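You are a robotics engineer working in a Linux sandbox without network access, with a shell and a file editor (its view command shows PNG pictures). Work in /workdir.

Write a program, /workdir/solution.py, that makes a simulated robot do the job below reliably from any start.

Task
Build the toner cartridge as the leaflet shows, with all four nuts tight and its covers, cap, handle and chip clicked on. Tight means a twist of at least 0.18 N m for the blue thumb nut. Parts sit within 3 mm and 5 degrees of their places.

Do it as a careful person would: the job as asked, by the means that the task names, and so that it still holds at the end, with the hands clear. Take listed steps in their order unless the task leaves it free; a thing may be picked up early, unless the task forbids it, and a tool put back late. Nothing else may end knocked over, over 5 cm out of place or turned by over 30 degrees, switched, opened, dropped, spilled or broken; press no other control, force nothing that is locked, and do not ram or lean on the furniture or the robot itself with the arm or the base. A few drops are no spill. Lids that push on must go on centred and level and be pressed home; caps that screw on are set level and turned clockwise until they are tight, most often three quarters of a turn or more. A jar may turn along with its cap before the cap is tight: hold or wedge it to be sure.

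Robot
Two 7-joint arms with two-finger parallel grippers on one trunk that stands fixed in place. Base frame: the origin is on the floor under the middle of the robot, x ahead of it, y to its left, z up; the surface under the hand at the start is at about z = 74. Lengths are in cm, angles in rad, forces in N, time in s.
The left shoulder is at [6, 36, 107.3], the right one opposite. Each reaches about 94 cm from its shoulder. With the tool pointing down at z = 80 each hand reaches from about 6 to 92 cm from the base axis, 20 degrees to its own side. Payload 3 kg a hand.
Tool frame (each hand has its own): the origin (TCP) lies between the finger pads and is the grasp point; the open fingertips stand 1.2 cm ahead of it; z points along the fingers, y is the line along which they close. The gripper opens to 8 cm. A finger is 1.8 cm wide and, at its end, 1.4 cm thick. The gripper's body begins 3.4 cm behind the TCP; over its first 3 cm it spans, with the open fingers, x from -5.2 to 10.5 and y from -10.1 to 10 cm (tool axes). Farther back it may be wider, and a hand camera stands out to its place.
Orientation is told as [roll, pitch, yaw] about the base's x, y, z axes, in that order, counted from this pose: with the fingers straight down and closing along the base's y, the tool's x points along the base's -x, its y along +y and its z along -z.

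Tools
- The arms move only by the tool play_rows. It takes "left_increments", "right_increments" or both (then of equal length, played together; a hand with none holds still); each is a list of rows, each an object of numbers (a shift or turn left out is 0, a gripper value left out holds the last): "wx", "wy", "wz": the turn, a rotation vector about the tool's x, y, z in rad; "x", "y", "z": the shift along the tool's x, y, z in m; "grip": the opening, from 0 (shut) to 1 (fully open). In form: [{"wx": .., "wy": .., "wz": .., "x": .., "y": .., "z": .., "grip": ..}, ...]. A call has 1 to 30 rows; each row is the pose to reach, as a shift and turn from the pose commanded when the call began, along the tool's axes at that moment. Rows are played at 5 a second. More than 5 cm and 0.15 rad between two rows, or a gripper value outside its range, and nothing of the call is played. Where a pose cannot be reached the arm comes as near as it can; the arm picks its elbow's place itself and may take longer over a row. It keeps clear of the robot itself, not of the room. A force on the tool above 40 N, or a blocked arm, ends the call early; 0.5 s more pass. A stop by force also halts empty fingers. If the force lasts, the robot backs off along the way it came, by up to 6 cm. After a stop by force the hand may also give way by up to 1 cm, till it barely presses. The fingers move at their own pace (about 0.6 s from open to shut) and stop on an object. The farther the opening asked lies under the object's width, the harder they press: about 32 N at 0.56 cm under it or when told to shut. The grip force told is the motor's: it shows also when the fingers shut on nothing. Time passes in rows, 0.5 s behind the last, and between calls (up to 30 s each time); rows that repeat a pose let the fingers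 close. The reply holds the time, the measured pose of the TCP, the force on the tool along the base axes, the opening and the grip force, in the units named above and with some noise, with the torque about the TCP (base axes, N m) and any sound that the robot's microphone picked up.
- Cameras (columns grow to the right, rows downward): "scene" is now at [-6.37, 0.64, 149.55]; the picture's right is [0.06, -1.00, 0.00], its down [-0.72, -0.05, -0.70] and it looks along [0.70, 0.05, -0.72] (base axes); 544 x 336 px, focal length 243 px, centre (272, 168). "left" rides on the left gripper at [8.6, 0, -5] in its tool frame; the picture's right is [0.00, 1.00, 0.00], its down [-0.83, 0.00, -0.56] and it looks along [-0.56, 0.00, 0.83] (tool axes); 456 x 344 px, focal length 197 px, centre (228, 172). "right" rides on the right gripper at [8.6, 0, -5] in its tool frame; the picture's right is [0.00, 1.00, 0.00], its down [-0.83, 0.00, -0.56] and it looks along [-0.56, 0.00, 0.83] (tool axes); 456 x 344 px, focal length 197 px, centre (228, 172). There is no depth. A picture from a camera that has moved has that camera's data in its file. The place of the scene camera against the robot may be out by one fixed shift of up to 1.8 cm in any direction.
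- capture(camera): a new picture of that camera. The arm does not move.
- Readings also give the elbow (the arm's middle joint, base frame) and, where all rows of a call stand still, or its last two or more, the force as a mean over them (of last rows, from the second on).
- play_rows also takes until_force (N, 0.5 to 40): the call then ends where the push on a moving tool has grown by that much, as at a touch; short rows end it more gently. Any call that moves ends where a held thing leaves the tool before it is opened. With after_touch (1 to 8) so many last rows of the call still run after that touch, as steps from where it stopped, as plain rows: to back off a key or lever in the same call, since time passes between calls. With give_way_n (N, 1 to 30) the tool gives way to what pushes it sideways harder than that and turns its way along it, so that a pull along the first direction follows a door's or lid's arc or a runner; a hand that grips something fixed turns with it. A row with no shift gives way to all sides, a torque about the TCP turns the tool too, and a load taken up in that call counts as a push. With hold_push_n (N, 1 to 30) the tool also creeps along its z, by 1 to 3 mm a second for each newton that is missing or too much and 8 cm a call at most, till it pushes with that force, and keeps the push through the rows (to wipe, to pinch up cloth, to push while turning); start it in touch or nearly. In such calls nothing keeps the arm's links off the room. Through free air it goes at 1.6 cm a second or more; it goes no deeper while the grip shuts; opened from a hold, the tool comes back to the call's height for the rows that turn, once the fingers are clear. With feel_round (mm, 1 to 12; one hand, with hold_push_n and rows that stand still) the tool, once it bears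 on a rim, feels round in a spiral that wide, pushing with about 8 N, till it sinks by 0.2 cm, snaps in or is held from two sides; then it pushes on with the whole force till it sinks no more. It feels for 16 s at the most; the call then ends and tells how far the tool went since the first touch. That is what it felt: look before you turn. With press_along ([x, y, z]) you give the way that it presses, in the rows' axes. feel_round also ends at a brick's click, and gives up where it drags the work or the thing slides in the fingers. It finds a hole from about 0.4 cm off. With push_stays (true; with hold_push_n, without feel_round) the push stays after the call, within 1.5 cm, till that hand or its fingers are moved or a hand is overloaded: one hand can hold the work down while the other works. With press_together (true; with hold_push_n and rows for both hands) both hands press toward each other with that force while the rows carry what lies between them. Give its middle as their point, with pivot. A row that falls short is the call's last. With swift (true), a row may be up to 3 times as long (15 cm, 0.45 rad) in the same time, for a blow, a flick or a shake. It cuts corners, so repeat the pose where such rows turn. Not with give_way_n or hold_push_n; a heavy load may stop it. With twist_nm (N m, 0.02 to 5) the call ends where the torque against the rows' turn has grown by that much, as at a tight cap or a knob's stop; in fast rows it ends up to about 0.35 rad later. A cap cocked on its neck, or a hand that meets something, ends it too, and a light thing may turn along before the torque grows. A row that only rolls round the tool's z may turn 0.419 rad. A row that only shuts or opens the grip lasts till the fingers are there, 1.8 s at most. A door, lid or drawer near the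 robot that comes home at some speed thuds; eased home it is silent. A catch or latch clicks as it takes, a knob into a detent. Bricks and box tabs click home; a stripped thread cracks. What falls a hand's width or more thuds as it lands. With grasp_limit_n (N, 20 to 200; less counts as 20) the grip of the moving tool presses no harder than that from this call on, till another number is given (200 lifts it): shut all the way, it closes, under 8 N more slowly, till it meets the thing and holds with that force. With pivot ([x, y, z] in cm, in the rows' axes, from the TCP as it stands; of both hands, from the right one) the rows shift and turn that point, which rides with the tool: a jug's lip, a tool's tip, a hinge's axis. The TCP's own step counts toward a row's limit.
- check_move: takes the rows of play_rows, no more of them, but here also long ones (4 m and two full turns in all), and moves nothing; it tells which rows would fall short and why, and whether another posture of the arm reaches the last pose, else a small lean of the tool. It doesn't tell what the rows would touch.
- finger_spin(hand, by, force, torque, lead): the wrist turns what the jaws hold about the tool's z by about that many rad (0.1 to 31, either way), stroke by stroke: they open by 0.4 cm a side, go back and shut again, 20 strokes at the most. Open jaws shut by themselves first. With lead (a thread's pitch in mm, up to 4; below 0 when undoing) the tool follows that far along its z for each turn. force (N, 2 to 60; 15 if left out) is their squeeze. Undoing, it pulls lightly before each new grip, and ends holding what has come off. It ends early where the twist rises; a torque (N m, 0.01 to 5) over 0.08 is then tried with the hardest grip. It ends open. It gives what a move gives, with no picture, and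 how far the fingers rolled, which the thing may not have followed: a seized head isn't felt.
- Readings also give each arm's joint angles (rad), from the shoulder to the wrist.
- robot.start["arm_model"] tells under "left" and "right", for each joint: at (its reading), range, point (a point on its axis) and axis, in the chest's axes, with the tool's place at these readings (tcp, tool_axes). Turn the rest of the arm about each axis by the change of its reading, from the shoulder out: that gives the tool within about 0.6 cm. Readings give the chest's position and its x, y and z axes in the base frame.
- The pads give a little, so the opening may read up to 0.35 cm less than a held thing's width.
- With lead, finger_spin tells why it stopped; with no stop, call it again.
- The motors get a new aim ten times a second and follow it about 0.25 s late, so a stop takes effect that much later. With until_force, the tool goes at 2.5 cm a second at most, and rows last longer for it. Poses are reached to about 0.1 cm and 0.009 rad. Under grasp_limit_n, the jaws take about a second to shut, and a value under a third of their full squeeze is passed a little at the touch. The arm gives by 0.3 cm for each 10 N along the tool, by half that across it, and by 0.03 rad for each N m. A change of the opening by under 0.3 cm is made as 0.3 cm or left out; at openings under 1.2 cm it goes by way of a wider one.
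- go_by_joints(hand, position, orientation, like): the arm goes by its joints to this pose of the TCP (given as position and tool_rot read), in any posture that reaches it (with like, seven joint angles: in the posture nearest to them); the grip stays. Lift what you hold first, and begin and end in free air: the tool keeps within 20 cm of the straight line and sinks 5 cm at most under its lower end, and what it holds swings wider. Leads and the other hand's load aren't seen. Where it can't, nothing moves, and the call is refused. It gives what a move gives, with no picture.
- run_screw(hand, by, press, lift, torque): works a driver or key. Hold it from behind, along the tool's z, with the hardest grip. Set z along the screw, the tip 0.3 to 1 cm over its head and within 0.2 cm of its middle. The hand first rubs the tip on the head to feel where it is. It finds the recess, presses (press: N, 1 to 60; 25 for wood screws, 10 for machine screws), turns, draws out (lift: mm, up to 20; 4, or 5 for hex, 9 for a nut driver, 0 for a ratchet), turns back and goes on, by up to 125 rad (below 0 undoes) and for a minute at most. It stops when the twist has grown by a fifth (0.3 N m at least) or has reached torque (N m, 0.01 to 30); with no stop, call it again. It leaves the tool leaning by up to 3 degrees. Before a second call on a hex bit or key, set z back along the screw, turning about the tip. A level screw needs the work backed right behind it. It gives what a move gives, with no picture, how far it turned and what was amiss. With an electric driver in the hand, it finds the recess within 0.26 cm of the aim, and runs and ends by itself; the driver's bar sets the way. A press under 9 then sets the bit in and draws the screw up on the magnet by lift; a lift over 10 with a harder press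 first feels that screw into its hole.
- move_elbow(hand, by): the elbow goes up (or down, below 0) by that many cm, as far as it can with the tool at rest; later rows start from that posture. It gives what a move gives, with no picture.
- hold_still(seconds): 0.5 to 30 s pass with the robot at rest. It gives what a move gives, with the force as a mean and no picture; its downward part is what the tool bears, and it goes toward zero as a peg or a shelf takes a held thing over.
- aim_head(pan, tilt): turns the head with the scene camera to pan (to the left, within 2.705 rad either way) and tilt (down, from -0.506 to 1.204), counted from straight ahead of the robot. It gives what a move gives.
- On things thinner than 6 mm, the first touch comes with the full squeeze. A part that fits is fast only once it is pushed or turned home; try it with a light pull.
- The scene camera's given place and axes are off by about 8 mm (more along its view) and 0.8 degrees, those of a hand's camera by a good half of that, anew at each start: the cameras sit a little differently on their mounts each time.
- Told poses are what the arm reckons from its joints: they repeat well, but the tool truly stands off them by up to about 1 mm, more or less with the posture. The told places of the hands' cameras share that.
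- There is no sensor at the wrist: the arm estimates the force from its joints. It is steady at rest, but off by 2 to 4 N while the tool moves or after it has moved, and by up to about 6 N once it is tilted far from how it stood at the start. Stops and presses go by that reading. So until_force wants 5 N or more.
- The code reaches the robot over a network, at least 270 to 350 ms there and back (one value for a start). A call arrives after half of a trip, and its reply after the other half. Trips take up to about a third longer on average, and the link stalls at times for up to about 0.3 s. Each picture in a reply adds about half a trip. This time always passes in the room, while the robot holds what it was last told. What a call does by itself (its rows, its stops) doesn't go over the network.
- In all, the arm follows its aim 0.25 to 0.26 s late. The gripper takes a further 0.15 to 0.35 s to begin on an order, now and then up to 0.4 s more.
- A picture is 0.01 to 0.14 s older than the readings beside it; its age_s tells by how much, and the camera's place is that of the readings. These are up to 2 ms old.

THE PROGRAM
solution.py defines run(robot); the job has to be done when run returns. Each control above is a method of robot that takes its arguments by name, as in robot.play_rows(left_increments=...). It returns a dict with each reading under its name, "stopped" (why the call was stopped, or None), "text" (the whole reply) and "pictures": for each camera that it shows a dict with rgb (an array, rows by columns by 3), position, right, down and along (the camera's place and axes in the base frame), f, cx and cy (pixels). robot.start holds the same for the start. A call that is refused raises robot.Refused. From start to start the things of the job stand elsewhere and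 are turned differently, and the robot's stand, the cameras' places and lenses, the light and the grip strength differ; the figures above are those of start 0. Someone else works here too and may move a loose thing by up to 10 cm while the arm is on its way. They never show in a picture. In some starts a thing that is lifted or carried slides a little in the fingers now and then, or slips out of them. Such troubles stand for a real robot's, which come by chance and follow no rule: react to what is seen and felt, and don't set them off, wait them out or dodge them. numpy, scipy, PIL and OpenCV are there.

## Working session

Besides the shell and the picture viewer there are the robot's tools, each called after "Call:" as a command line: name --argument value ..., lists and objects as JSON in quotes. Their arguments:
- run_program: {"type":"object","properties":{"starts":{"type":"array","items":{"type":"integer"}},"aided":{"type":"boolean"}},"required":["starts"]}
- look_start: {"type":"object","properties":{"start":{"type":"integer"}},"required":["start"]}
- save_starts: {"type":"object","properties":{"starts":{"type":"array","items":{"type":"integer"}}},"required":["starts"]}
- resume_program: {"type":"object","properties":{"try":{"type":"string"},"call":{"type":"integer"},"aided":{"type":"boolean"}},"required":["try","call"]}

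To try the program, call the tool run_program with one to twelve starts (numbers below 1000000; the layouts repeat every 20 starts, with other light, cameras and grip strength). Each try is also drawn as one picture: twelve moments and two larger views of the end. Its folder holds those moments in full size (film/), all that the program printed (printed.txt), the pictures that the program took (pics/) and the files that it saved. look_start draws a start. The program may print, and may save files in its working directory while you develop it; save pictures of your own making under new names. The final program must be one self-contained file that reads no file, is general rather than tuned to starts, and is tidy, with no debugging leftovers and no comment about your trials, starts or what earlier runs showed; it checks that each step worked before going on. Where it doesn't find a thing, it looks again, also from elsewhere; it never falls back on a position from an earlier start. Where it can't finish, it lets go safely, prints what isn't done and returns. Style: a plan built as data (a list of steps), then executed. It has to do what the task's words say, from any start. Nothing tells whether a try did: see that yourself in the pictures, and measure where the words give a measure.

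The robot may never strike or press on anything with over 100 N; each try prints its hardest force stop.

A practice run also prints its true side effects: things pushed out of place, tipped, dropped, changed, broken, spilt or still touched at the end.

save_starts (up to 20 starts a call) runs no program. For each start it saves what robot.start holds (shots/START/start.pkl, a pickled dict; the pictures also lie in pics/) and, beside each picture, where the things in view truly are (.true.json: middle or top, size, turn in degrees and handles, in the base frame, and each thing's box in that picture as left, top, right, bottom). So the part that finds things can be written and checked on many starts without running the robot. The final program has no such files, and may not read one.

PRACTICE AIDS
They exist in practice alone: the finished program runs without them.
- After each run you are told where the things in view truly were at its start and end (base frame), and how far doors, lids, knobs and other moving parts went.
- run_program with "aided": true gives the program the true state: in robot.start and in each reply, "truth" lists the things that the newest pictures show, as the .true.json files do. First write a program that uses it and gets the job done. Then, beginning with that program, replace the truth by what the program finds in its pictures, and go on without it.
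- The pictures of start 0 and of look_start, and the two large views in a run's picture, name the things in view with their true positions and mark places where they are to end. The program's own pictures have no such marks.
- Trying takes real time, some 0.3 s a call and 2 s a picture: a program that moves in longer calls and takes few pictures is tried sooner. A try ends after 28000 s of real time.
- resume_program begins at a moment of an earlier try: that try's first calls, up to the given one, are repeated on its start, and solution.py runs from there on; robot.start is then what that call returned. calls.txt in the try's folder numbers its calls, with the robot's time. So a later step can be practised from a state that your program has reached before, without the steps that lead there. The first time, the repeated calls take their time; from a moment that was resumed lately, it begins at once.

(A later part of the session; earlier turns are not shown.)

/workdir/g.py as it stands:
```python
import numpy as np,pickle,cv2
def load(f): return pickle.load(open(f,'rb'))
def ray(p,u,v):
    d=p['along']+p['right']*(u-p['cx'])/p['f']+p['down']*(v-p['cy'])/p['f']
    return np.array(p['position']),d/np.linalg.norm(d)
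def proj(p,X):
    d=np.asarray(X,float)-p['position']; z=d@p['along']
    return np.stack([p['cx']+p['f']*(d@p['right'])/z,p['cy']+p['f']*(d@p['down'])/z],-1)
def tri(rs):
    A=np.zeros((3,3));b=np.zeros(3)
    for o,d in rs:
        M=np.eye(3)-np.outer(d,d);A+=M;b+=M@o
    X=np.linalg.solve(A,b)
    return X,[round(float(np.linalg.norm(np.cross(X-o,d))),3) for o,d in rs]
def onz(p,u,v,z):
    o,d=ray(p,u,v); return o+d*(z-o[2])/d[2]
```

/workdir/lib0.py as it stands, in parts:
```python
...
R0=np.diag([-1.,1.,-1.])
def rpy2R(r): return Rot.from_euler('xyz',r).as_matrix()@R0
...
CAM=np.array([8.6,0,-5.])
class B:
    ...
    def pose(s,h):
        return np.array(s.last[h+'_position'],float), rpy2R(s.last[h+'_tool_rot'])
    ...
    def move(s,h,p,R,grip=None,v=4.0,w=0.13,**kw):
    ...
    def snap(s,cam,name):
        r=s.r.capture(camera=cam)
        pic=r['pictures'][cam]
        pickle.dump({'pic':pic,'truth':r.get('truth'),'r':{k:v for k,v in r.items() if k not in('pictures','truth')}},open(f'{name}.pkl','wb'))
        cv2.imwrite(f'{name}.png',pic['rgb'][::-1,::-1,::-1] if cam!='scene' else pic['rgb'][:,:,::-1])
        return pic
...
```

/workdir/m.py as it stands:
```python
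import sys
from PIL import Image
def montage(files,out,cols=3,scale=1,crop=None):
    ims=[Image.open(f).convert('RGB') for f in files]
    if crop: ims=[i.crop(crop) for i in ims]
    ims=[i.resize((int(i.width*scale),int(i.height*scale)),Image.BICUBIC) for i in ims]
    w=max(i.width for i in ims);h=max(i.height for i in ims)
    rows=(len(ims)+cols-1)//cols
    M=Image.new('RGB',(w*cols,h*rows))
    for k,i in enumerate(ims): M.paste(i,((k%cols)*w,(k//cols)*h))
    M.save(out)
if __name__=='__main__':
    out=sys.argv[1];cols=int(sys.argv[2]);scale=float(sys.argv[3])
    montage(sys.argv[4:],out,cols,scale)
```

```bash
cd /workdir; python3 - <<'E'
from g import *
import glob,os
for s in sorted(int(x) for x in os.listdir('shots')):
    d=load(f'shots/{s}/start.pkl')
    o=[]
    for c in('left','right','scene'):
        p=d['pictures'][c];g=cv2.cvtColor(p['rgb'],cv2.COLOR_RGB2GRAY).astype(np.float32)
        sharp=np.percentile(np.abs(cv2.Laplacian(g,cv2.CV_32F)),99)/g.mean()
        o.append(f"{c[0]} f{p['f']:.0f} {p['rgb'].shape[1]} m{g.mean():.0f} sh{sharp:.2f}")
        if c!='scene':
            from lib0 import rpy2R
            R=rpy2R(d[c+'_tool_rot']);o.append(str(np.round(R.T@(p['position']-d[c+'_position']),1)))
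    print(s,*o,'chest',d['chest position'][2])
E
```

```text
0 l f197 456 m121 sh0.29 [ 8.6 -0.  -5.1] r f197 456 m97 sh1.18 [ 8.6  0.  -5. ] s f243 544 m113 sh1.37 chest 107.28
1 l f197 456 m139 sh0.54 [ 8.7 -0.1 -5.1] r f197 456 m103 sh1.00 [ 8.6 -0.  -5. ] s f255 544 m114 sh2.14 chest 107.33
2 l f197 456 m115 sh0.70 [ 8.6  0.  -5.1] r f197 456 m123 sh0.27 [ 8.6  0.  -5. ] s f252 544 m112 sh1.09 chest 107.31
3 l f197 456 m106 sh0.58 [ 8.3  0.  -4.7] r f197 456 m132 sh0.26 [ 8.6  0.  -5. ] s f209 544 m138 sh0.83 chest 107.29
4 l f197 456 m142 sh0.50 [ 8.6  0.  -5.1] r f197 456 m123 sh1.60 [ 8.6 -0.  -5. ] s f200 544 m139 sh1.30 chest 107.3
5 l f197 456 m135 sh0.85 [ 8.6 -0.  -5.1] r f197 456 m121 sh1.14 [ 8.6 -0.  -5. ] s f221 544 m115 sh1.77 chest 107.31
6 l f197 456 m141 sh0.27 [ 8.6 -0.1 -5.1] r f197 456 m134 sh1.27 [ 8.6  0.  -5. ] s f210 544 m128 sh1.07 chest 107.3
7 l f197 456 m128 sh0.56 [ 8.7 -0.  -5.1] r f197 456 m104 sh0.79 [ 8.6  0.  -5. ] s f273 544 m107 sh1.54 chest 107.3
8 l f197 456 m127 sh1.29 [ 8.6  0.  -5.1] r f197 456 m79 sh1.35 [ 8.6  0.  -5. ] s f258 544 m128 sh1.16 chest 107.3
9 l f197 456 m112 sh0.50 [ 8.7 -0.  -5.1] r f197 456 m110 sh0.35 [ 8.6  0.  -5. ] s f205 544 m126 sh2.01 chest 107.31
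10 l f197 456 m126 sh0.75 [ 8.7  0.1 -5.1] r f197 456 m114 sh1.75 [ 8.6  0.  -5. ] s f227 544 m147 sh1.23 chest 107.31
11 l f197 456 m112 sh1.58 [ 8.6  0.  -5.1] r f197 456 m117 sh0.33 [ 8.6  0.  -5. ] s f225 544 m108 sh2.10 chest 107.3
12 l f197 456 m103 sh1.01 [ 8.6  0.1 -5.1] r f197 456 m106 sh1.23 [ 8.6 -0.  -5. ] s f202 544 m127 sh0.99 chest 107.32
13 l f197 456 m124 sh1.48 [ 8.6  0.  -5.1] r f197 456 m122 sh1.10 [ 8.6  0.  -5. ] s f244 544 m115 sh2.12 chest 107.29
14 l f197 456 m106 sh0.28 [ 8.7  0.  -5.1] r f197 456 m98 sh0.61 [ 8.6  0.  -5. ] s f263 544 m114 sh1.55 chest 107.31
15 l f197 456 m158 sh0.87 [ 8.6  0.  -5.1] r f197 456 m106 sh1.19 [ 8.6 -0.  -5. ] s f248 544 m118 sh0.79 chest 107.31
16 l f197 456 m123 sh1.11 [ 8.5 -0.  -5.1] r f197 456 m106 sh0.64 [ 8.6  0.  -5. ] s f229 544 m112 sh1.29 chest 107.29
17 l f197 456 m122 sh0.70 [ 8.7 -0.  -5.1] r f197 456 m121 sh0.51 [ 8.6  0.  -5. ] s f277 544 m129 sh0.96 chest 107.3
18 l f197 456 m140 sh0.94 [ 8.5 -0.  -5.1] r f197 456 m137 sh0.35 [ 8.6 -0.  -5. ] s f257 544 m149 sh2.01 chest 107.31
19 l f197 456 m127 sh0.58 [ 8.6  0.  -5.1] r f197 456 m141 sh0.28 [ 8.6  0.  -5. ] s f274 544 m142 sh0.83 chest 107.32
23 l f197 456 m112 sh1.53 [ 8.6  0.  -5.1] r f197 456 m112 sh0.79 [ 8.6  0.  -5. ] s f270 544 m110 sh1.46 chest 107.32
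43 l f197 456 m123 sh1.39 [ 8.5  0.  -5.1] r f197 456 m140 sh1.05 [ 8.6 -0.  -5. ] s f218 544 m117 sh1.35 chest 107.3
63 l f197 456 m138 sh0.35 [ 8.7  0.  -5. ] r f197 456 m103 sh0.67 [ 8.8 -0.  -4.9] s f225 544 m128 sh1.39 chest 107.3
83 l f197 456 m138 sh1.08 [ 8.6 -0.  -5.1] r f197 456 m111 sh0.35 [ 8.7  0.  -5.1] s f270 544 m100 sh1.10 chest 107.29
103 l f197 456 m108 sh1.19 [ 8.6  0.1 -5.1] r f197 456 m107 sh0.62 [ 8.6  0.  -5. ] s f268 544 m116 sh1.86 chest 107.31
123 l f197 456 m134 sh0.54 [ 8.7  0.1 -5.1] r f197 456 m142 sh0.57 [ 8.6 -0.  -5. ] s f255 544 m146 sh0.83 chest 107.3
143 l f197 456 m118 sh1.05 [ 8.6 -0.1 -5.1] r f197 456 m110 sh0.70 [ 8.6 -0.  -5. ] s f225 544 m117 sh1.42 chest 107.3
163 l f197 456 m143 sh1.57 [ 8.6  0.1 -5.1] r f197 456 m119 sh0.38 [ 8.6  0.  -5. ] s f232 544 m130 sh2.15 chest 107.27
183 l f197 456 m132 sh0.61 [ 8.7  0.  -5. ] r f197 456 m122 sh0.49 [ 8.6  0.  -5. ] s f251 544 m119 sh2.24 chest 107.29
203 l f197 456 m117 sh1.60 [ 8.6  0.1 -5.1] r f197 456 m124 sh1.45 [ 8.6 -0.  -5. ] s f277 544 m104 sh0.92 chest 107.29
223 l f197 456 m140 sh1.21 [ 8.7  0.  -5.1] r f197 456 m129 sh0.36 [ 8.6  0.  -5. ] s f257 544 m148 sh0.98 chest 107.29
243 l f197 456 m134 sh0.55 [ 8.6 -0.  -5.1] r f197 456 m122 sh1.61 [ 8.6 -0.  -5. ] s f248 544 m125 sh2.16 chest 107.28
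263 l f197 456 m121 sh0.75 [ 8.7  0.  -5.1] r f197 456 m114 sh0.27 [ 8.6 -0.  -5. ] s f203 544 m116 sh1.06 chest 107.29
283 l f197 456 m133 sh1.82 [ 8.6 -0.1 -5.1] r f197 456 m114 sh0.81 [ 8.6  0.  -5. ] s f279 544 m117 sh0.89 chest 107.29
303 l f197 456 m145 sh1.28 [ 8.6  0.  -5.1] r f197 456 m126 sh0.85 [ 8.6 -0.  -5. ] s f220 544 m139 sh1.28 chest 107.3
323 l f197 456 m139 sh0.39 [ 8.7  0.  -5.1] r f197 456 m97 sh0.87 [ 8.9 -0.  -4.8] s f207 544 m125 sh1.50 chest 107.31
```

```bash
cd /workdir; cat >> lib0.py <<'E'
ALONG=np.array([-0.5624,0,0.8269])
def toolR(yaw,pitch=0.,roll=0.):
    return Rot.from_euler('xyz',[roll,pitch,yaw]).as_matrix()@R0
class Kin:
    def __init__(s,start,h):
        m=start['arm_model'][h]
        s.at=np.array(m['at']);s.rng=np.array(m['range']);s.pt=np.array(m['point']);s.ax=np.array(m['axis']);s.ax/=np.linalg.norm(s.ax,axis=1)[:,None]
        s.tcp=np.array(m['tcp']);s.T=np.array(m['tool_axes']).T;s.c=np.array(start['chest position'])
    def fk(s,q):
        R=np.eye(3);t=s.c.copy();P=[];A=[]
        for i in range(7):
            p=R@s.pt[i]+t;a=R@s.ax[i];P.append(p);A.append(a)
            Q=Rot.from_rotvec(a*(q[i]-s.at[i])).as_matrix()
            R=Q@R;t=Q@(t-p)+p
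        return R@s.tcp+t,R@s.T,np.array(P),np.array(A)
    def ik(s,p,R,q):
        q=np.array(q,float)
        for it in range(60):
            p0,Ra,P,A=s.fk(q)
            e=np.r_[p-p0,30*Rot.from_matrix(R@Ra.T).as_rotvec()]
            if np.linalg.norm(e)<0.02: break
            J=np.r_[np.cross(A,p0-P).T,30*A.T]
            d=J.T@np.linalg.solve(J@J.T+4*np.eye(6),e)
            q=np.clip(q+d*min(1,0.3/np.abs(d).max()),s.rng[:,0]+.03,s.rng[:,1]-.03)
            q[3]=max(q[3],0.6)
        return q,np.linalg.norm(e)
def viewpose(target,dist,yaw,pitch,roll=0):
    R=toolR(yaw,pitch,roll); c=np.array(target,float)-R@ALONG*dist
    return c-R@CAM,R
def lowest(p,R):
    pts=[[x,y,z] for x in(-5.2,10.5) for y in(-10,10) for z in(-3.4,-8)]+[[0,4.5,1.2],[0,-4.5,1.2]]
    return (np.array(pts)@R.T+p)[:,2].min()
E
cat > views1.py <<'E'
H=np.array([70.2,4.8,78])
VR=[]
for t,d,y,p,r in [
 (H,26,0,0.1,0),(H,22,0,0.45,0),(H,22,0.7,0.3,0),(H,22,1.4,0.3,0),(H,22,0.7,-0.1,0),(H,24,-0.6,0.1,0),(H,24,0.3,0.2,0.35),
 (H+[0,-13,0],14.5,0,0.5,0),(H+[4,-13,0],14.5,0.4,0.4,0),(H+[-4,-13,0],14.5,0,0.1,0),(H+[0,-13,0],15,1.55,0.0,0),(H+[0,-13,0],15,1.55,-0.35,0),(H+[0,-13,0],15,1.55,0.55,0),(H+[0,-13,0],16,-1.2,0.05,0),
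 (H+[5,-8,0],15,0,0.1,0),(H+[-6,0,0],15,0,0.3,0),(H+[-8,8,-2],16,0.3,-0.1,0),
 ([67,-26,76],26,0,0.2,0),([67,-26,76],26,0,0.55,0),([67,-26,76],24,1.55,0.3,0),([67,-26,76],24,-1.2,0.3,0),([67,-26,76],24,0.7,0.0,0),
 ([61,-19,76],14,0,0.55,0),([72,-19,76],14,0,0.55,0),([72,-33,76],14,0,0.55,0),([61,-33,76],14,0,0.55,0),
 ([59,-36,76],14,1.55,-0.2,0),([72,-34,76],14,1.55,-0.2,0),([67,-22,76],14,1.55,0.1,0),([67,-16,76],14,-1.3,-0.1,0),([60,-26,76],14,0,-0.3,0),([73,-16,76],14,0,0.1,0),
 ]: VR.append(('right',)+viewpose(t,d,y,p,r))
for t,d,y,p,r in [
 (H,26,0,0.1,0),(H,22,0,0.45,0),(H,22,-0.7,0.3,0),(H,22,-1.4,0.3,0),(H,22,-0.7,-0.1,0),(H,24,0.6,0.1,0),(H,24,-0.3,0.2,-0.35),
 (H+[0,13,0],14.5,0,0.5,0),(H+[4,13,0],14.5,-0.4,0.4,0),(H+[0,13,0],15,-1.55,0.0,0),(H+[0,13,0],15,-1.55,-0.35,0),(H+[0,13,0],15,-1.55,0.55,0),(H+[0,13,0],16,1.2,0.05,0),
 (H+[-8,9,-2],15,0,0.55,0),(H+[-8,9,-2],14,0,0.0,0),(H+[-8,9,-2],14,-0.8,0.1,0),(H+[-8,9,-2],14,0.8,0.1,0),
 ([53,8,75],13,0,0.55,0),([53,8,75],13,0,0,0),([53,8,75],13,-1.2,-0.1,0),([53,8,75],13,1.2,-0.1,0),
 ([65,40,76],26,0,0.55,0),([65,40,76],24,0,0.1,0),([53,40,76],14,0,0.55,0),([53,40,76],14,0,-0.2,0),([76,40,76],14,0,0.5,0),([65,45,76],14,-1.55,0.1,0),([55,34,76],14,1.3,0.1,0),
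 ]: VR.append(('left',)+viewpose(t,d,y,p,r))
E
python3 - <<'E'
from lib0 import *
exec(open('views1.py').read())
st=pickle.load(open('shots/203/start.pkl','rb'))
K={h:Kin(st,h) for h in('left','right')}
q={h:st[h+'_joint angles'] for h in K}
for i,(h,p,R) in enumerate(VR):
    qq,e=K[h].ik(p,R,K[h].at)
    if e>0.1 or lowest(p,R)<81: print(i,h,np.round(p,1),round(e,2),round(lowest(p,R),1),np.round(qq,2))
E
```

```text
1 right [72.5  4.8 91.5] 37.85 90.4 [0.48 1.49 0.23 0.6  0.   2.23 0.55]
2 right [70.4  5.  91.7] 17.59 90.6 [ 0.58  1.31 -0.01  0.6  -0.03  1.85 -0.13]
3 right [70.2  5.1 91.7] 4.08 90.6 [ 0.6   1.2   0.07  0.6  -0.27  1.63 -0.75]
7 right [73.9 -8.2 83.9] 20.42 82.9 [0.31 1.45 0.17 0.6  0.01 1.95 0.37]
8 right [77.1 -7.  84.3] 29.59 83.2 [ 0.39  1.5   0.01  0.6  -0.01  2.   -0.01]
22 right [ 65.1 -19.   81.2] 0.0 80.2 [0.2  0.87 0.05 1.39 0.09 1.42 0.21]
23 right [ 76.1 -19.   81.2] 22.33 80.2 [0.19 1.5  0.11 0.6  0.   2.01 0.23]
24 right [ 76.1 -33.   81.2] 13.2 80.2 [0.03 1.42 0.02 0.6  0.01 1.91 0.04]
25 right [ 65.1 -33.   81.2] 0.01 80.2 [ 0.09  0.81 -0.05  1.5   0.06  1.38  0.01]
33 left [72.5  4.8 91.5] 15.68 90.4 [ 0.35  1.31  0.2   0.6  -0.    1.94  0.44]
39 left [73.9 17.8 83.9] 4.03 82.9 [ 0.18  1.3   0.14  0.6  -0.01  1.8   0.25]
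40 left [77.1 16.6 84.3] 13.46 83.2 [ 0.28  1.38 -0.01  0.6  -0.04  1.8  -0.12]
49 left [57.1  8.  79.2] 0.02 78.2 [0.22 0.8  0.25 1.61 0.05 1.24 0.42]
50 left [54.3  8.  80.7] 0.0 79.5 [ 0.25  0.49  0.25  2.17 -0.25  0.5   0.7 ]
51 left [53.3  7.3 80.8] 0.0 79.7 [ 0.29  0.46  0.23  2.25 -0.11  0.36 -0.61]
52 left [53.3  8.7 80.8] 0.02 79.7 [ 0.3   0.47  0.22  2.2  -0.4   0.53  2.05]
55 left [57.1 40.  81.2] 0.0 80.2 [-0.05  0.59 -0.02  1.89 -0.03  1.21 -0.05]
57 left [79.8 40.  81.4] 27.2 80.4 [-0.04  1.53 -0.02  0.6  -0.    2.04 -0.05]
```

```bash
cd /workdir; sed -i 's/VR.append((\(.[a-z]*.\),)+viewpose(t,d,y,p,r))/VR.append((\1,t,d,y,p,r))/' views1.py; cat lib0.py views1.py > solution.py; cat >> solution.py <<'E'
def run(robot):
    import builtins
    b=B(robot)
    K={h:Kin(robot.start,h) for h in('left','right')}
    pr=builtins.print; builtins.print=lambda *a:None
    b.move('left',[45,45,106],rpy2R([0,0,0]))
    cur='right'
    for i,(h,t,d,y,p,r) in enumerate(VR):
        if h!=cur:
            b.move('right',b.pose('right')[0]+[0,0,10],b.pose('right')[1]); b.move('right',[45,-45,106],rpy2R([0,0,0])); cur=h
        while True:
            P,R=viewpose(t,d,y,p,r)
            if K[h].ik(P,R,K[h].at)[1]<0.05: break
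            p-=0.05
        p0,Ra=b.pose(h)
        if np.linalg.norm(P-p0)>5 or Rot.from_matrix(Ra.T@R).magnitude()>0.5:
            z=max(p0[2],P[2],88)
            if p0[2]<z-1: b.move(h,[p0[0]-1,p0[1],z],Ra)
            b.move(h,[P[0]-1,P[1],z],R)
        b.move(h,P,R)
        robot.hold_still(seconds=0.5)
        b.snap(h,f'w{i:02d}')
        e=np.linalg.norm(b.pose(h)[0]-P)
        if e>0.3 or b.last['stopped']: pr(i,e,b.last['stopped'])
    builtins.print=pr
E
```

```text
(no output)
```

Call:
run_program --starts '[203]' --aided true

```text
start 203: the program ran to its end; ended at 375 s after 274 calls; force stops 0; side effects: none; picture: runs/007_start203/film.png
truly, at the start (base frame, cm): cartridge housing middle [70.2, 4.8, 76.9], turned -90.0 degrees; toner auger middle [64.9, 50.1, 76.6], turned 0.0 degrees; supply roller middle [64.9, 44.9, 76.6], turned 0.0 degrees; developer roller middle [64.9, 39.7, 76.6], turned 0.0 degrees; imaging drum middle [64.9, 34.3, 76.6], turned 0.0 degrees; charge roller middle [64.9, 29.1, 76.6], turned 0.0 degrees; metering bar middle [67.0, -30.6, 75.8], turned 0.0 degrees; bearing bar middle [59.0, -36.2, 75.9], turned -90.0 degrees; bearing bar middle [75.0, -36.2, 75.9], turned -90.0 degrees; hopper lid middle [67.0, -15.3, 76.3], turned 0.0 degrees; drum guard middle [67.0, -23.2, 76.5], turned 0.0 degrees; blue thumb nut middle [57.4, 17.7, 75.3], turned -90.0 degrees; blue thumb nut middle [57.4, 5.7, 75.3], turned -90.0 degrees; blue thumb nut middle [57.4, 11.7, 75.3], turned -90.0 degrees; blue thumb nut middle [53.0, 12.2, 75.3], turned 139.0 degrees; filler cap middle [52.6, -3.8, 75.3], turned -146.0 degrees
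truly, at the end (base frame, cm): cartridge housing middle [70.2, 4.8, 76.9], turned -90.0 degrees; toner auger middle [64.9, 50.1, 76.6], turned 0.0 degrees; supply roller middle [64.9, 44.9, 76.6], turned 0.0 degrees; developer roller middle [64.9, 39.7, 76.6], turned 0.0 degrees; imaging drum middle [64.9, 34.3, 76.6], turned 0.0 degrees; charge roller middle [64.9, 29.1, 76.6], turned 0.0 degrees; metering bar middle [67.0, -30.6, 75.8], turned 0.0 degrees; bearing bar middle [59.0, -36.2, 75.9], turned -90.0 degrees; bearing bar middle [75.0, -36.2, 75.9], turned -90.0 degrees; hopper lid middle [67.0, -15.3, 76.3], turned 0.0 degrees; drum guard middle [67.0, -23.2, 76.5], turned 0.0 degrees; blue thumb nut middle [57.4, 17.7, 75.3], turned -90.0 degrees; blue thumb nut middle [57.4, 5.7, 75.3], turned -90.0 degrees; blue thumb nut middle [57.4, 11.7, 75.3], turned -90.0 degrees; blue thumb nut middle [53.0, 12.2, 75.3], turned 139.0 degrees; filler cap middle [52.6, -3.8, 75.3], turned -146.0 degrees
```

```bash
cd /workdir; ls runs
```

```text
002_start1
003_start0
004_start0
005_start0
005_start1
005_start2
005_start3
005_start4
005_start5
005_start6
005_start7
005_start8
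005_start9
007_start203
```

```bash
cd /workdir; stat -c '%y %n' runs/005_start*/s1.pkl runs/005_start*/film.png | cut -c12-19,36-; stat -c '%y %n' runs/007*/w00.pkl runs/007*/w59.pkl runs/007*/film.png; python3 - <<'E'
from g import *
from m import montage
import cv2
def gam(f,o):
    im=cv2.imread(f).astype(np.float32)/255
    cv2.imwrite(o,(255*im**0.6).astype(np.uint8))
for i in range(60): gam(f'runs/007_start203/w{i:02d}.png',f'v/w{i:02d}.png')
montage([f'v/w{i:02d}.png' for i in (7,10,11,12)],'v/a.png',2,2)
E
```

```text
20:11:23 runs/005_start0/s1.pkl
20:12:10 runs/005_start1/s1.pkl
20:12:46 runs/005_start2/s1.pkl
20:11:21 runs/005_start3/s1.pkl
20:12:10 runs/005_start4/s1.pkl
20:12:45 runs/005_start5/s1.pkl
20:11:27 runs/005_start6/s1.pkl
20:12:07 runs/005_start7/s1.pkl
20:11:23 runs/005_start8/s1.pkl
20:12:05 runs/005_start9/s1.pkl
00:00:00 runs/005_start0/film.png
00:00:00 runs/005_start1/film.png
00:00:00 runs/005_start2/film.png
00:00:00 runs/005_start3/film.png
00:00:00 runs/005_start4/film.png
00:00:00 runs/005_start5/film.png
00:00:00 runs/005_start6/film.png
00:00:00 runs/005_start7/film.png
00:00:00 runs/005_start8/film.png
00:00:00 runs/005_start9/film.png
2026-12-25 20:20:49.613623595 +0000 runs/007_start203/w00.pkl
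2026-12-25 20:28:22.923938336 +0000 runs/007_start203/w59.pkl
1970-01-01 00:00:00.000000000 +0000 runs/007_start203/film.png
```

View /workdir/v/a.png

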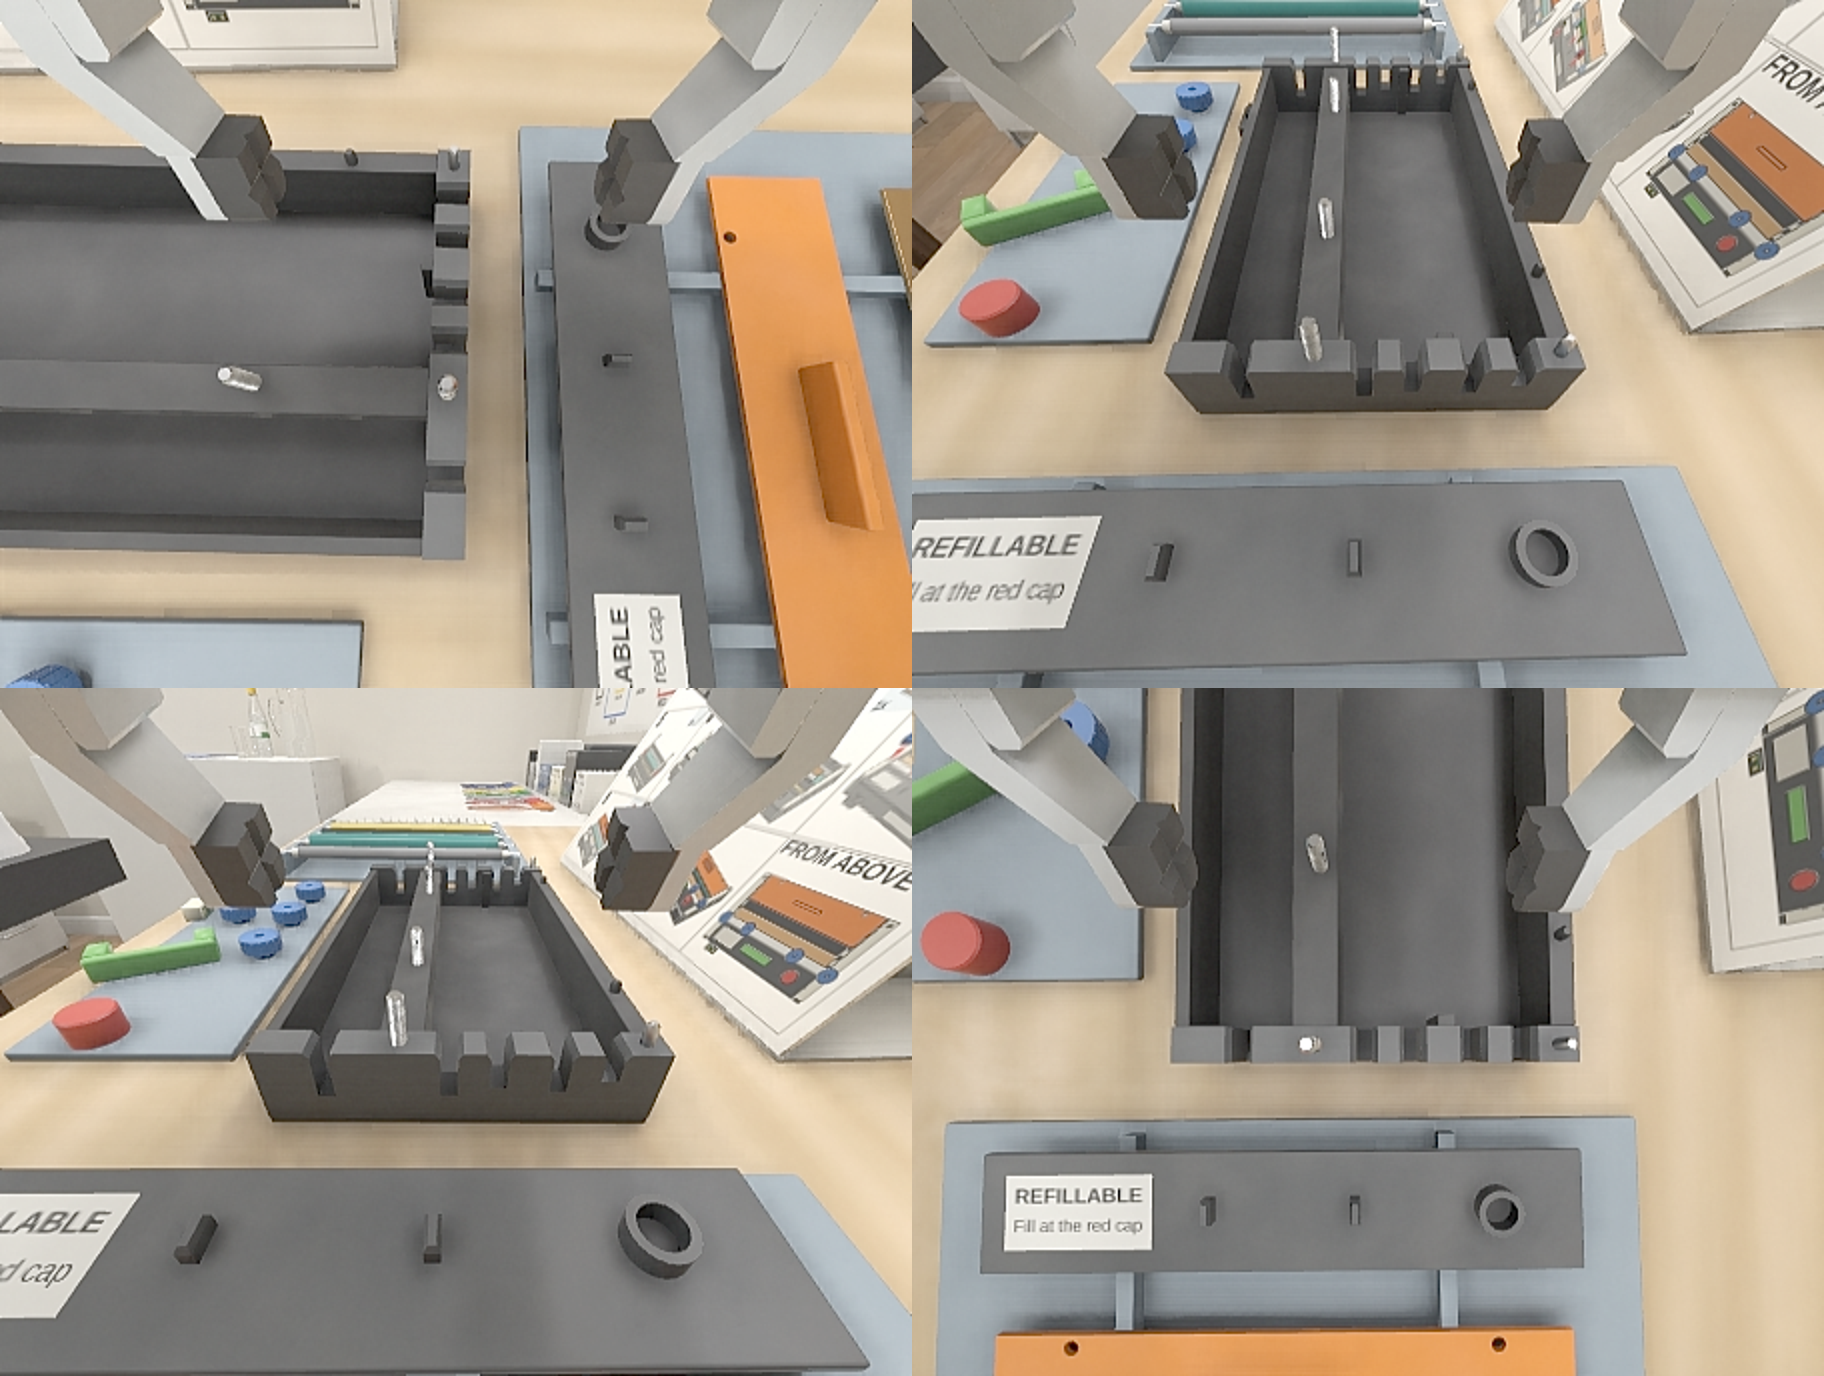

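```bash
cd /workdir; cat > ba.py <<'E'
from g import *
from lib0 import *
from scipy.optimize import least_squares
import sys
def feats(rgb):
    g=cv2.cvtColor(rgb,cv2.COLOR_RGB2GRAY)
    g=(255*(g/255.)**0.7).astype(np.uint8)
    g=cv2.resize(g,None,fx=2,fy=2,interpolation=cv2.INTER_CUBIC)
    m=np.full(g.shape,255,np.uint8); m[2*225:,:]=0; m[2*225:2*335,2*165:2*295]=255
    k,d=cv2.SIFT_create(contrastThreshold=0.02,enable_precise_upscale=True).detectAndCompute(g,m)
    return (np.array([x.pt for x in k])+0.5)/2,d
def rays(p,uv,x):
    B=np.stack([p['right'],p['down'],p['along']],1)
    n=(uv-[p['cx']+x[8],p['cy']+x[9]])/(p['f']*(1+x[6]))
    n=n*(1+x[7]*(n**2).sum(1))[:,None]
    d=np.c_[n,np.ones(len(n))]@(B@Rot.from_rotvec(x[3:6]).as_matrix()).T
    return p['position']+B@x[:3],d/np.linalg.norm(d,axis=1)[:,None]
def res(P,M,x):
    out=[]
    for i,j,a,b in M:
        o1,d1=rays(P[i],a,x);o2,d2=rays(P[j],b,x)
        t=o2-o1;n=np.cross(d1,d2)
        e=n@t
        out.append(197*e/np.sqrt((np.cross(t,d1)**2).sum(1)+(np.cross(t,d2)**2).sum(1)))
    return out
if __name__=='__main__':
  C={}
  for h,ids in (('right',range(32)),('left',range(32,60))):
    P=[load(f'runs/007_start203/w{i:02d}.pkl')['pic'] for i in ids]
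    F=[feats(p['rgb']) for p in P]
    M=[];bf=cv2.BFMatcher()
    for i in range(len(P)):
        for j in range(i):
            if np.linalg.norm(P[i]['position']-P[j]['position'])<3: continue
            mm=[m for m,n in bf.knnMatch(F[i][1],F[j][1],2) if m.distance<0.7*n.distance]
            if len(mm)<8: continue
            a=F[i][0][[m.queryIdx for m in mm]];b=F[j][0][[m.trainIdx for m in mm]]
            r=res(P,[(i,j,a,b)],np.zeros(10))[0]
            k=(np.abs(r)<8)&(np.linalg.norm(a-b,axis=1)>3)
            if k.sum()>=6: M.append((i,j,a[k],b[k]))
    print(h,len(M),sum(len(m[2]) for m in M))
    for nfree in (6,7,8,10):
        x=np.zeros(10)
        for sc in (2,0.7,0.3):
            s=least_squares(lambda y:np.concatenate(res(P,M,np.r_[y,x[nfree:]])),x[:nfree],loss='cauchy',f_scale=sc,x_scale=np.array([1,1,1,.03,.03,.03,.03,.03,5,5])[:nfree]);x[:nfree]=s.x
        print(nfree,np.round(x,4),'med',np.median(np.abs(s.fun)),s.cost)
        C[h,nfree]=x.copy()
  pickle.dump(C,open('cal203.pkl','wb'))
E
time python3 ba.py
```

```text
right 228 5331
6 [-0.4307  0.1891  0.1243  0.0023 -0.0021 -0.0096  0.      0.      0.
  0.    ] med 0.20343183361817235 357.96905346128847
7 [-0.4307  0.1893  0.1251  0.0024 -0.0021 -0.0096 -0.      0.      0.
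  0.    ] med 0.20326102613171157 357.9688203286202
8 [-4.302e-01  1.897e-01  1.239e-01  2.400e-03 -2.200e-03 -9.600e-03
 -1.000e-04 -2.000e-04  0.000e+00  0.000e+00] med 0.20350373380069828 357.9627734390856
10 [-4.244e-01  1.917e-01  1.246e-01  2.300e-03 -1.800e-03 -9.600e-03
 -1.000e-04  1.000e-04  1.465e-01  3.210e-02] med 0.20404751256876727 357.8260070219787
left 135 3451
6 [-0.0693  0.4072  0.7253 -0.0025 -0.0009 -0.0083  0.      0.      0.
  0.    ] med 0.1922807753613137 233.59179280073272
7 [-0.0691  0.4143  0.7584 -0.0022 -0.0009 -0.0084 -0.0017  0.      0.
  0.    ] med 0.19140158298731227 233.45766971653978
8 [-0.0696  0.4164  0.7222 -0.002  -0.0009 -0.0082 -0.0013 -0.002   0.
  0.    ] med 0.19051363746171474 233.18898110891632
10 [-0.0758  0.4121  0.7157 -0.0019 -0.0012 -0.0081 -0.0011 -0.0022 -0.1247
 -0.0485] med 0.19123729893111893 233.1367994480932
real	0m54.638s
user	1m30.805s
sys	0m1.016s
```

```bash
cd /workdir; cat >> g.py <<'E'
from scipy.spatial.transform import Rotation as Rot
def fix(p,x):
    p=dict(p);B=np.stack([p['right'],p['down'],p['along']],1)
    U,_,V=np.linalg.svd(B);B=U@V
    p['position']=p['position']+B@x[:3]
    B=B@Rot.from_rotvec(x[3:6]).as_matrix()
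    p['right'],p['down'],p['along']=B.T
    return p
def W(i):
    C=load('/workdir/cal203.pkl')
    return fix(load(f'/workdir/runs/007_start203/w{i:02d}.pkl')['pic'],C['right' if i<32 else 'left',6])
def rect(p,o,ex,ey,xr,yr,s=50,gam=0.6,grid=1,gain=1):
    """image of plane o+a*ex+b*ey ; a right, b up"""
    a=xr[0]+(np.arange(int((xr[1]-xr[0])*s))+.5)/s;b=yr[1]-(np.arange(int((yr[1]-yr[0])*s))+.5)/s
    X=np.array(o,float)+a[None,:,None]*np.array(ex,float)+b[:,None,None]*np.array(ey,float)
    uv=(proj(p,X)-0.5).astype(np.float32)
    im=cv2.remap(p['rgb'],uv[...,0],uv[...,1],cv2.INTER_CUBIC)
    im=np.clip(255*gain*(im/255.)**gam,0,255).astype(np.uint8)[:,:,::-1].copy()
    if grid:
      for x in np.arange(np.ceil(xr[0]),xr[1],grid):
        u=int(round((x-xr[0])*s));cv2.putText(im,f'{x:g}',(u+2,12),0,0.4,(0,0,255),1)
        for y in np.arange(np.ceil(yr[0]),yr[1],grid):
            v=int(round((yr[1]-y)*s));cv2.drawMarker(im,(u,v),(0,0,255),cv2.MARKER_CROSS,5,1)
      for y in np.arange(np.ceil(yr[0]),yr[1],grid):
        v=int(round((yr[1]-y)*s));cv2.putText(im,f'{y:g}',(2,v-2),0,0.4,(0,0,255),1)
    return im
def tile(ims,out,cols=1):
    h=max(i.shape[0] for i in ims);w=max(i.shape[1] for i in ims);rows=-(-len(ims)//cols)
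    M=np.zeros((rows*h,cols*w,3),np.uint8)
    for k,i in enumerate(ims): M[k//cols*h:k//cols*h+i.shape[0],k%cols*w:k%cols*w+i.shape[1]]=i
    cv2.imwrite(out,M)
E
python3 - <<'E'
from g import *
ims=[rect(W(11),[70.2,4.8-14,74],[1,0,0],[0,0,1],(-9,10),(-0.5,7),70,gain=1.6),
rect(W(10),[70.2,4.8-14,74],[1,0,0],[0,0,1],(-9,10),(-0.5,7),70,gain=1.6),
rect(W(12),[70.2,4.8,78],[1,0,0],[0,1,0],(-9,10),(-14.5,-7),70,gain=1.6)]
tile(ims,'v/a.png')
E
```

```text
(no output)
```

View /workdir/v/a.png

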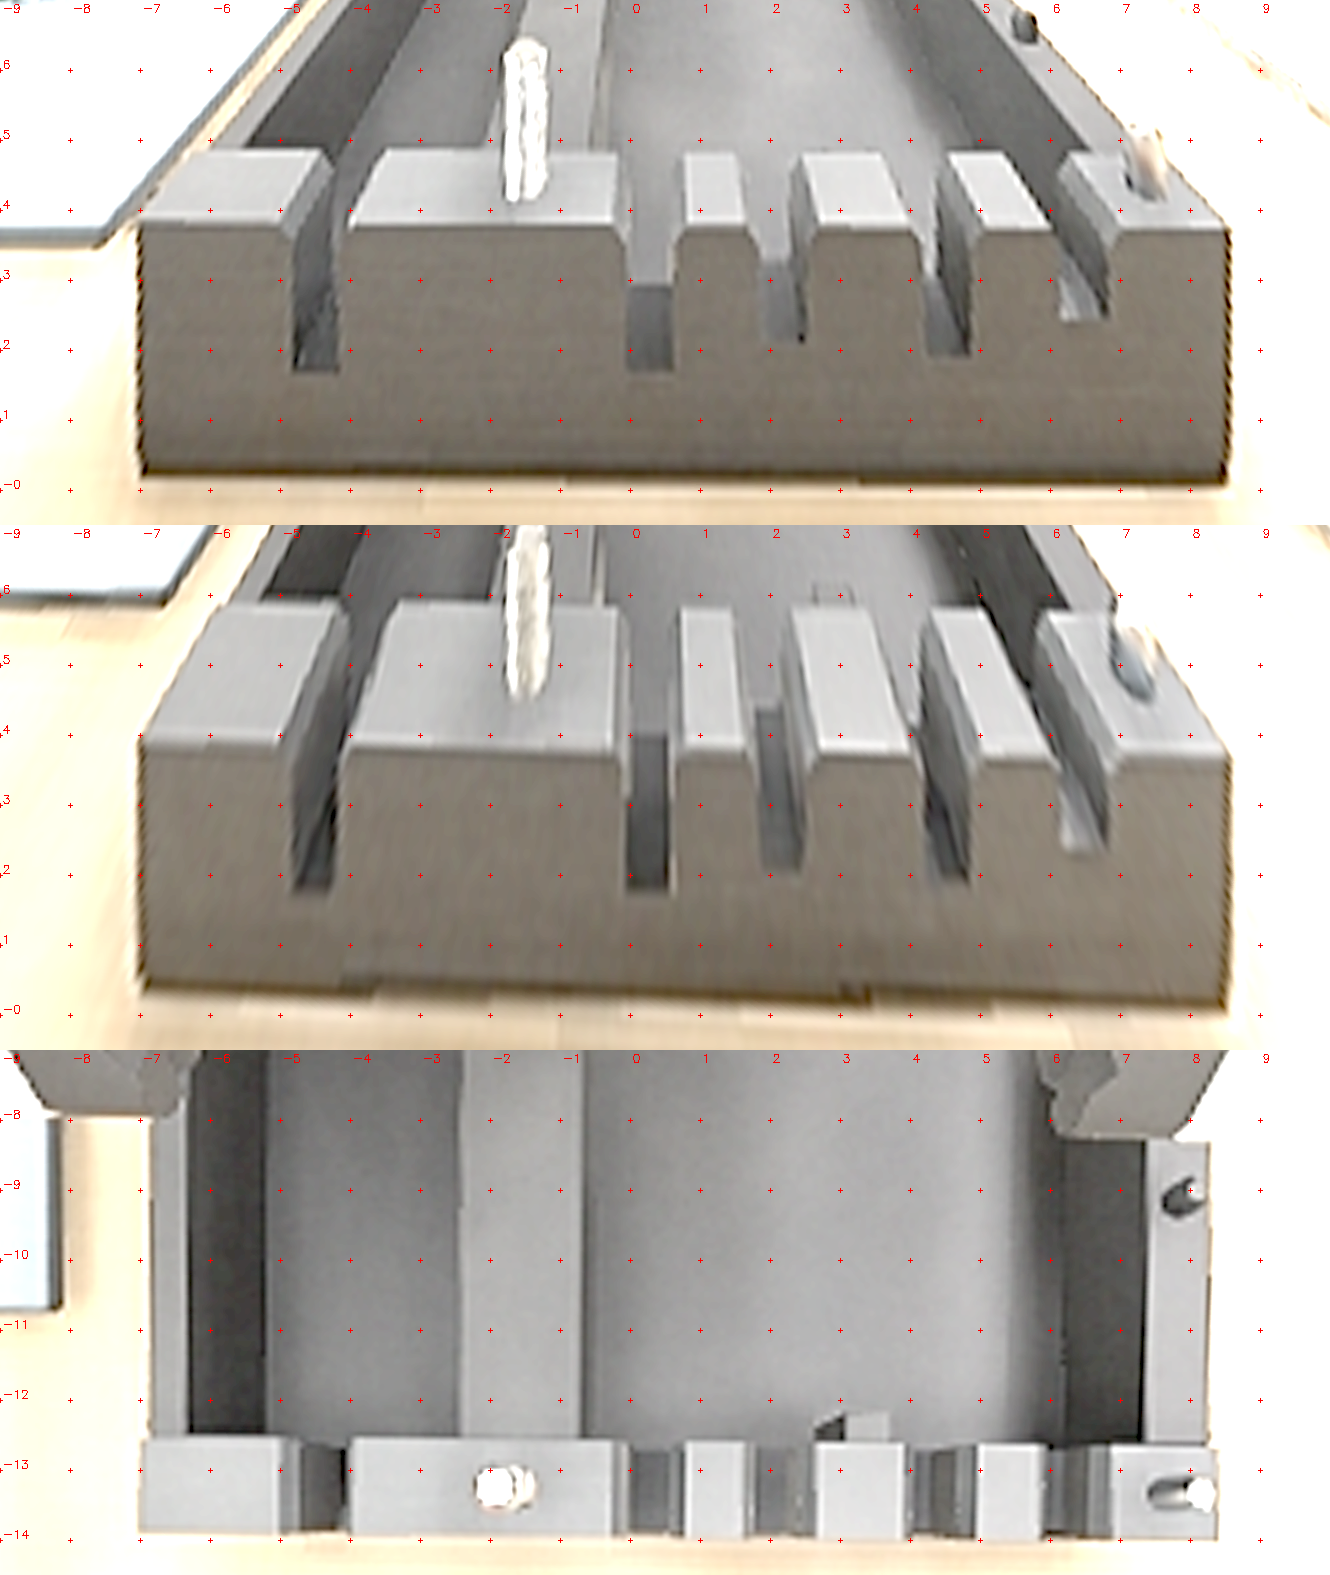

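```bash
cd /workdir; python3 - <<'E'
from m import montage
montage([f'v/w{i:02d}.png' for i in (19,26,27,30)],'v/a.png',2,2)
montage([f'v/w{i:02d}.png' for i in (47,51,52,56)],'v/b.png',2,2)
E
```

```text
(no output)
```

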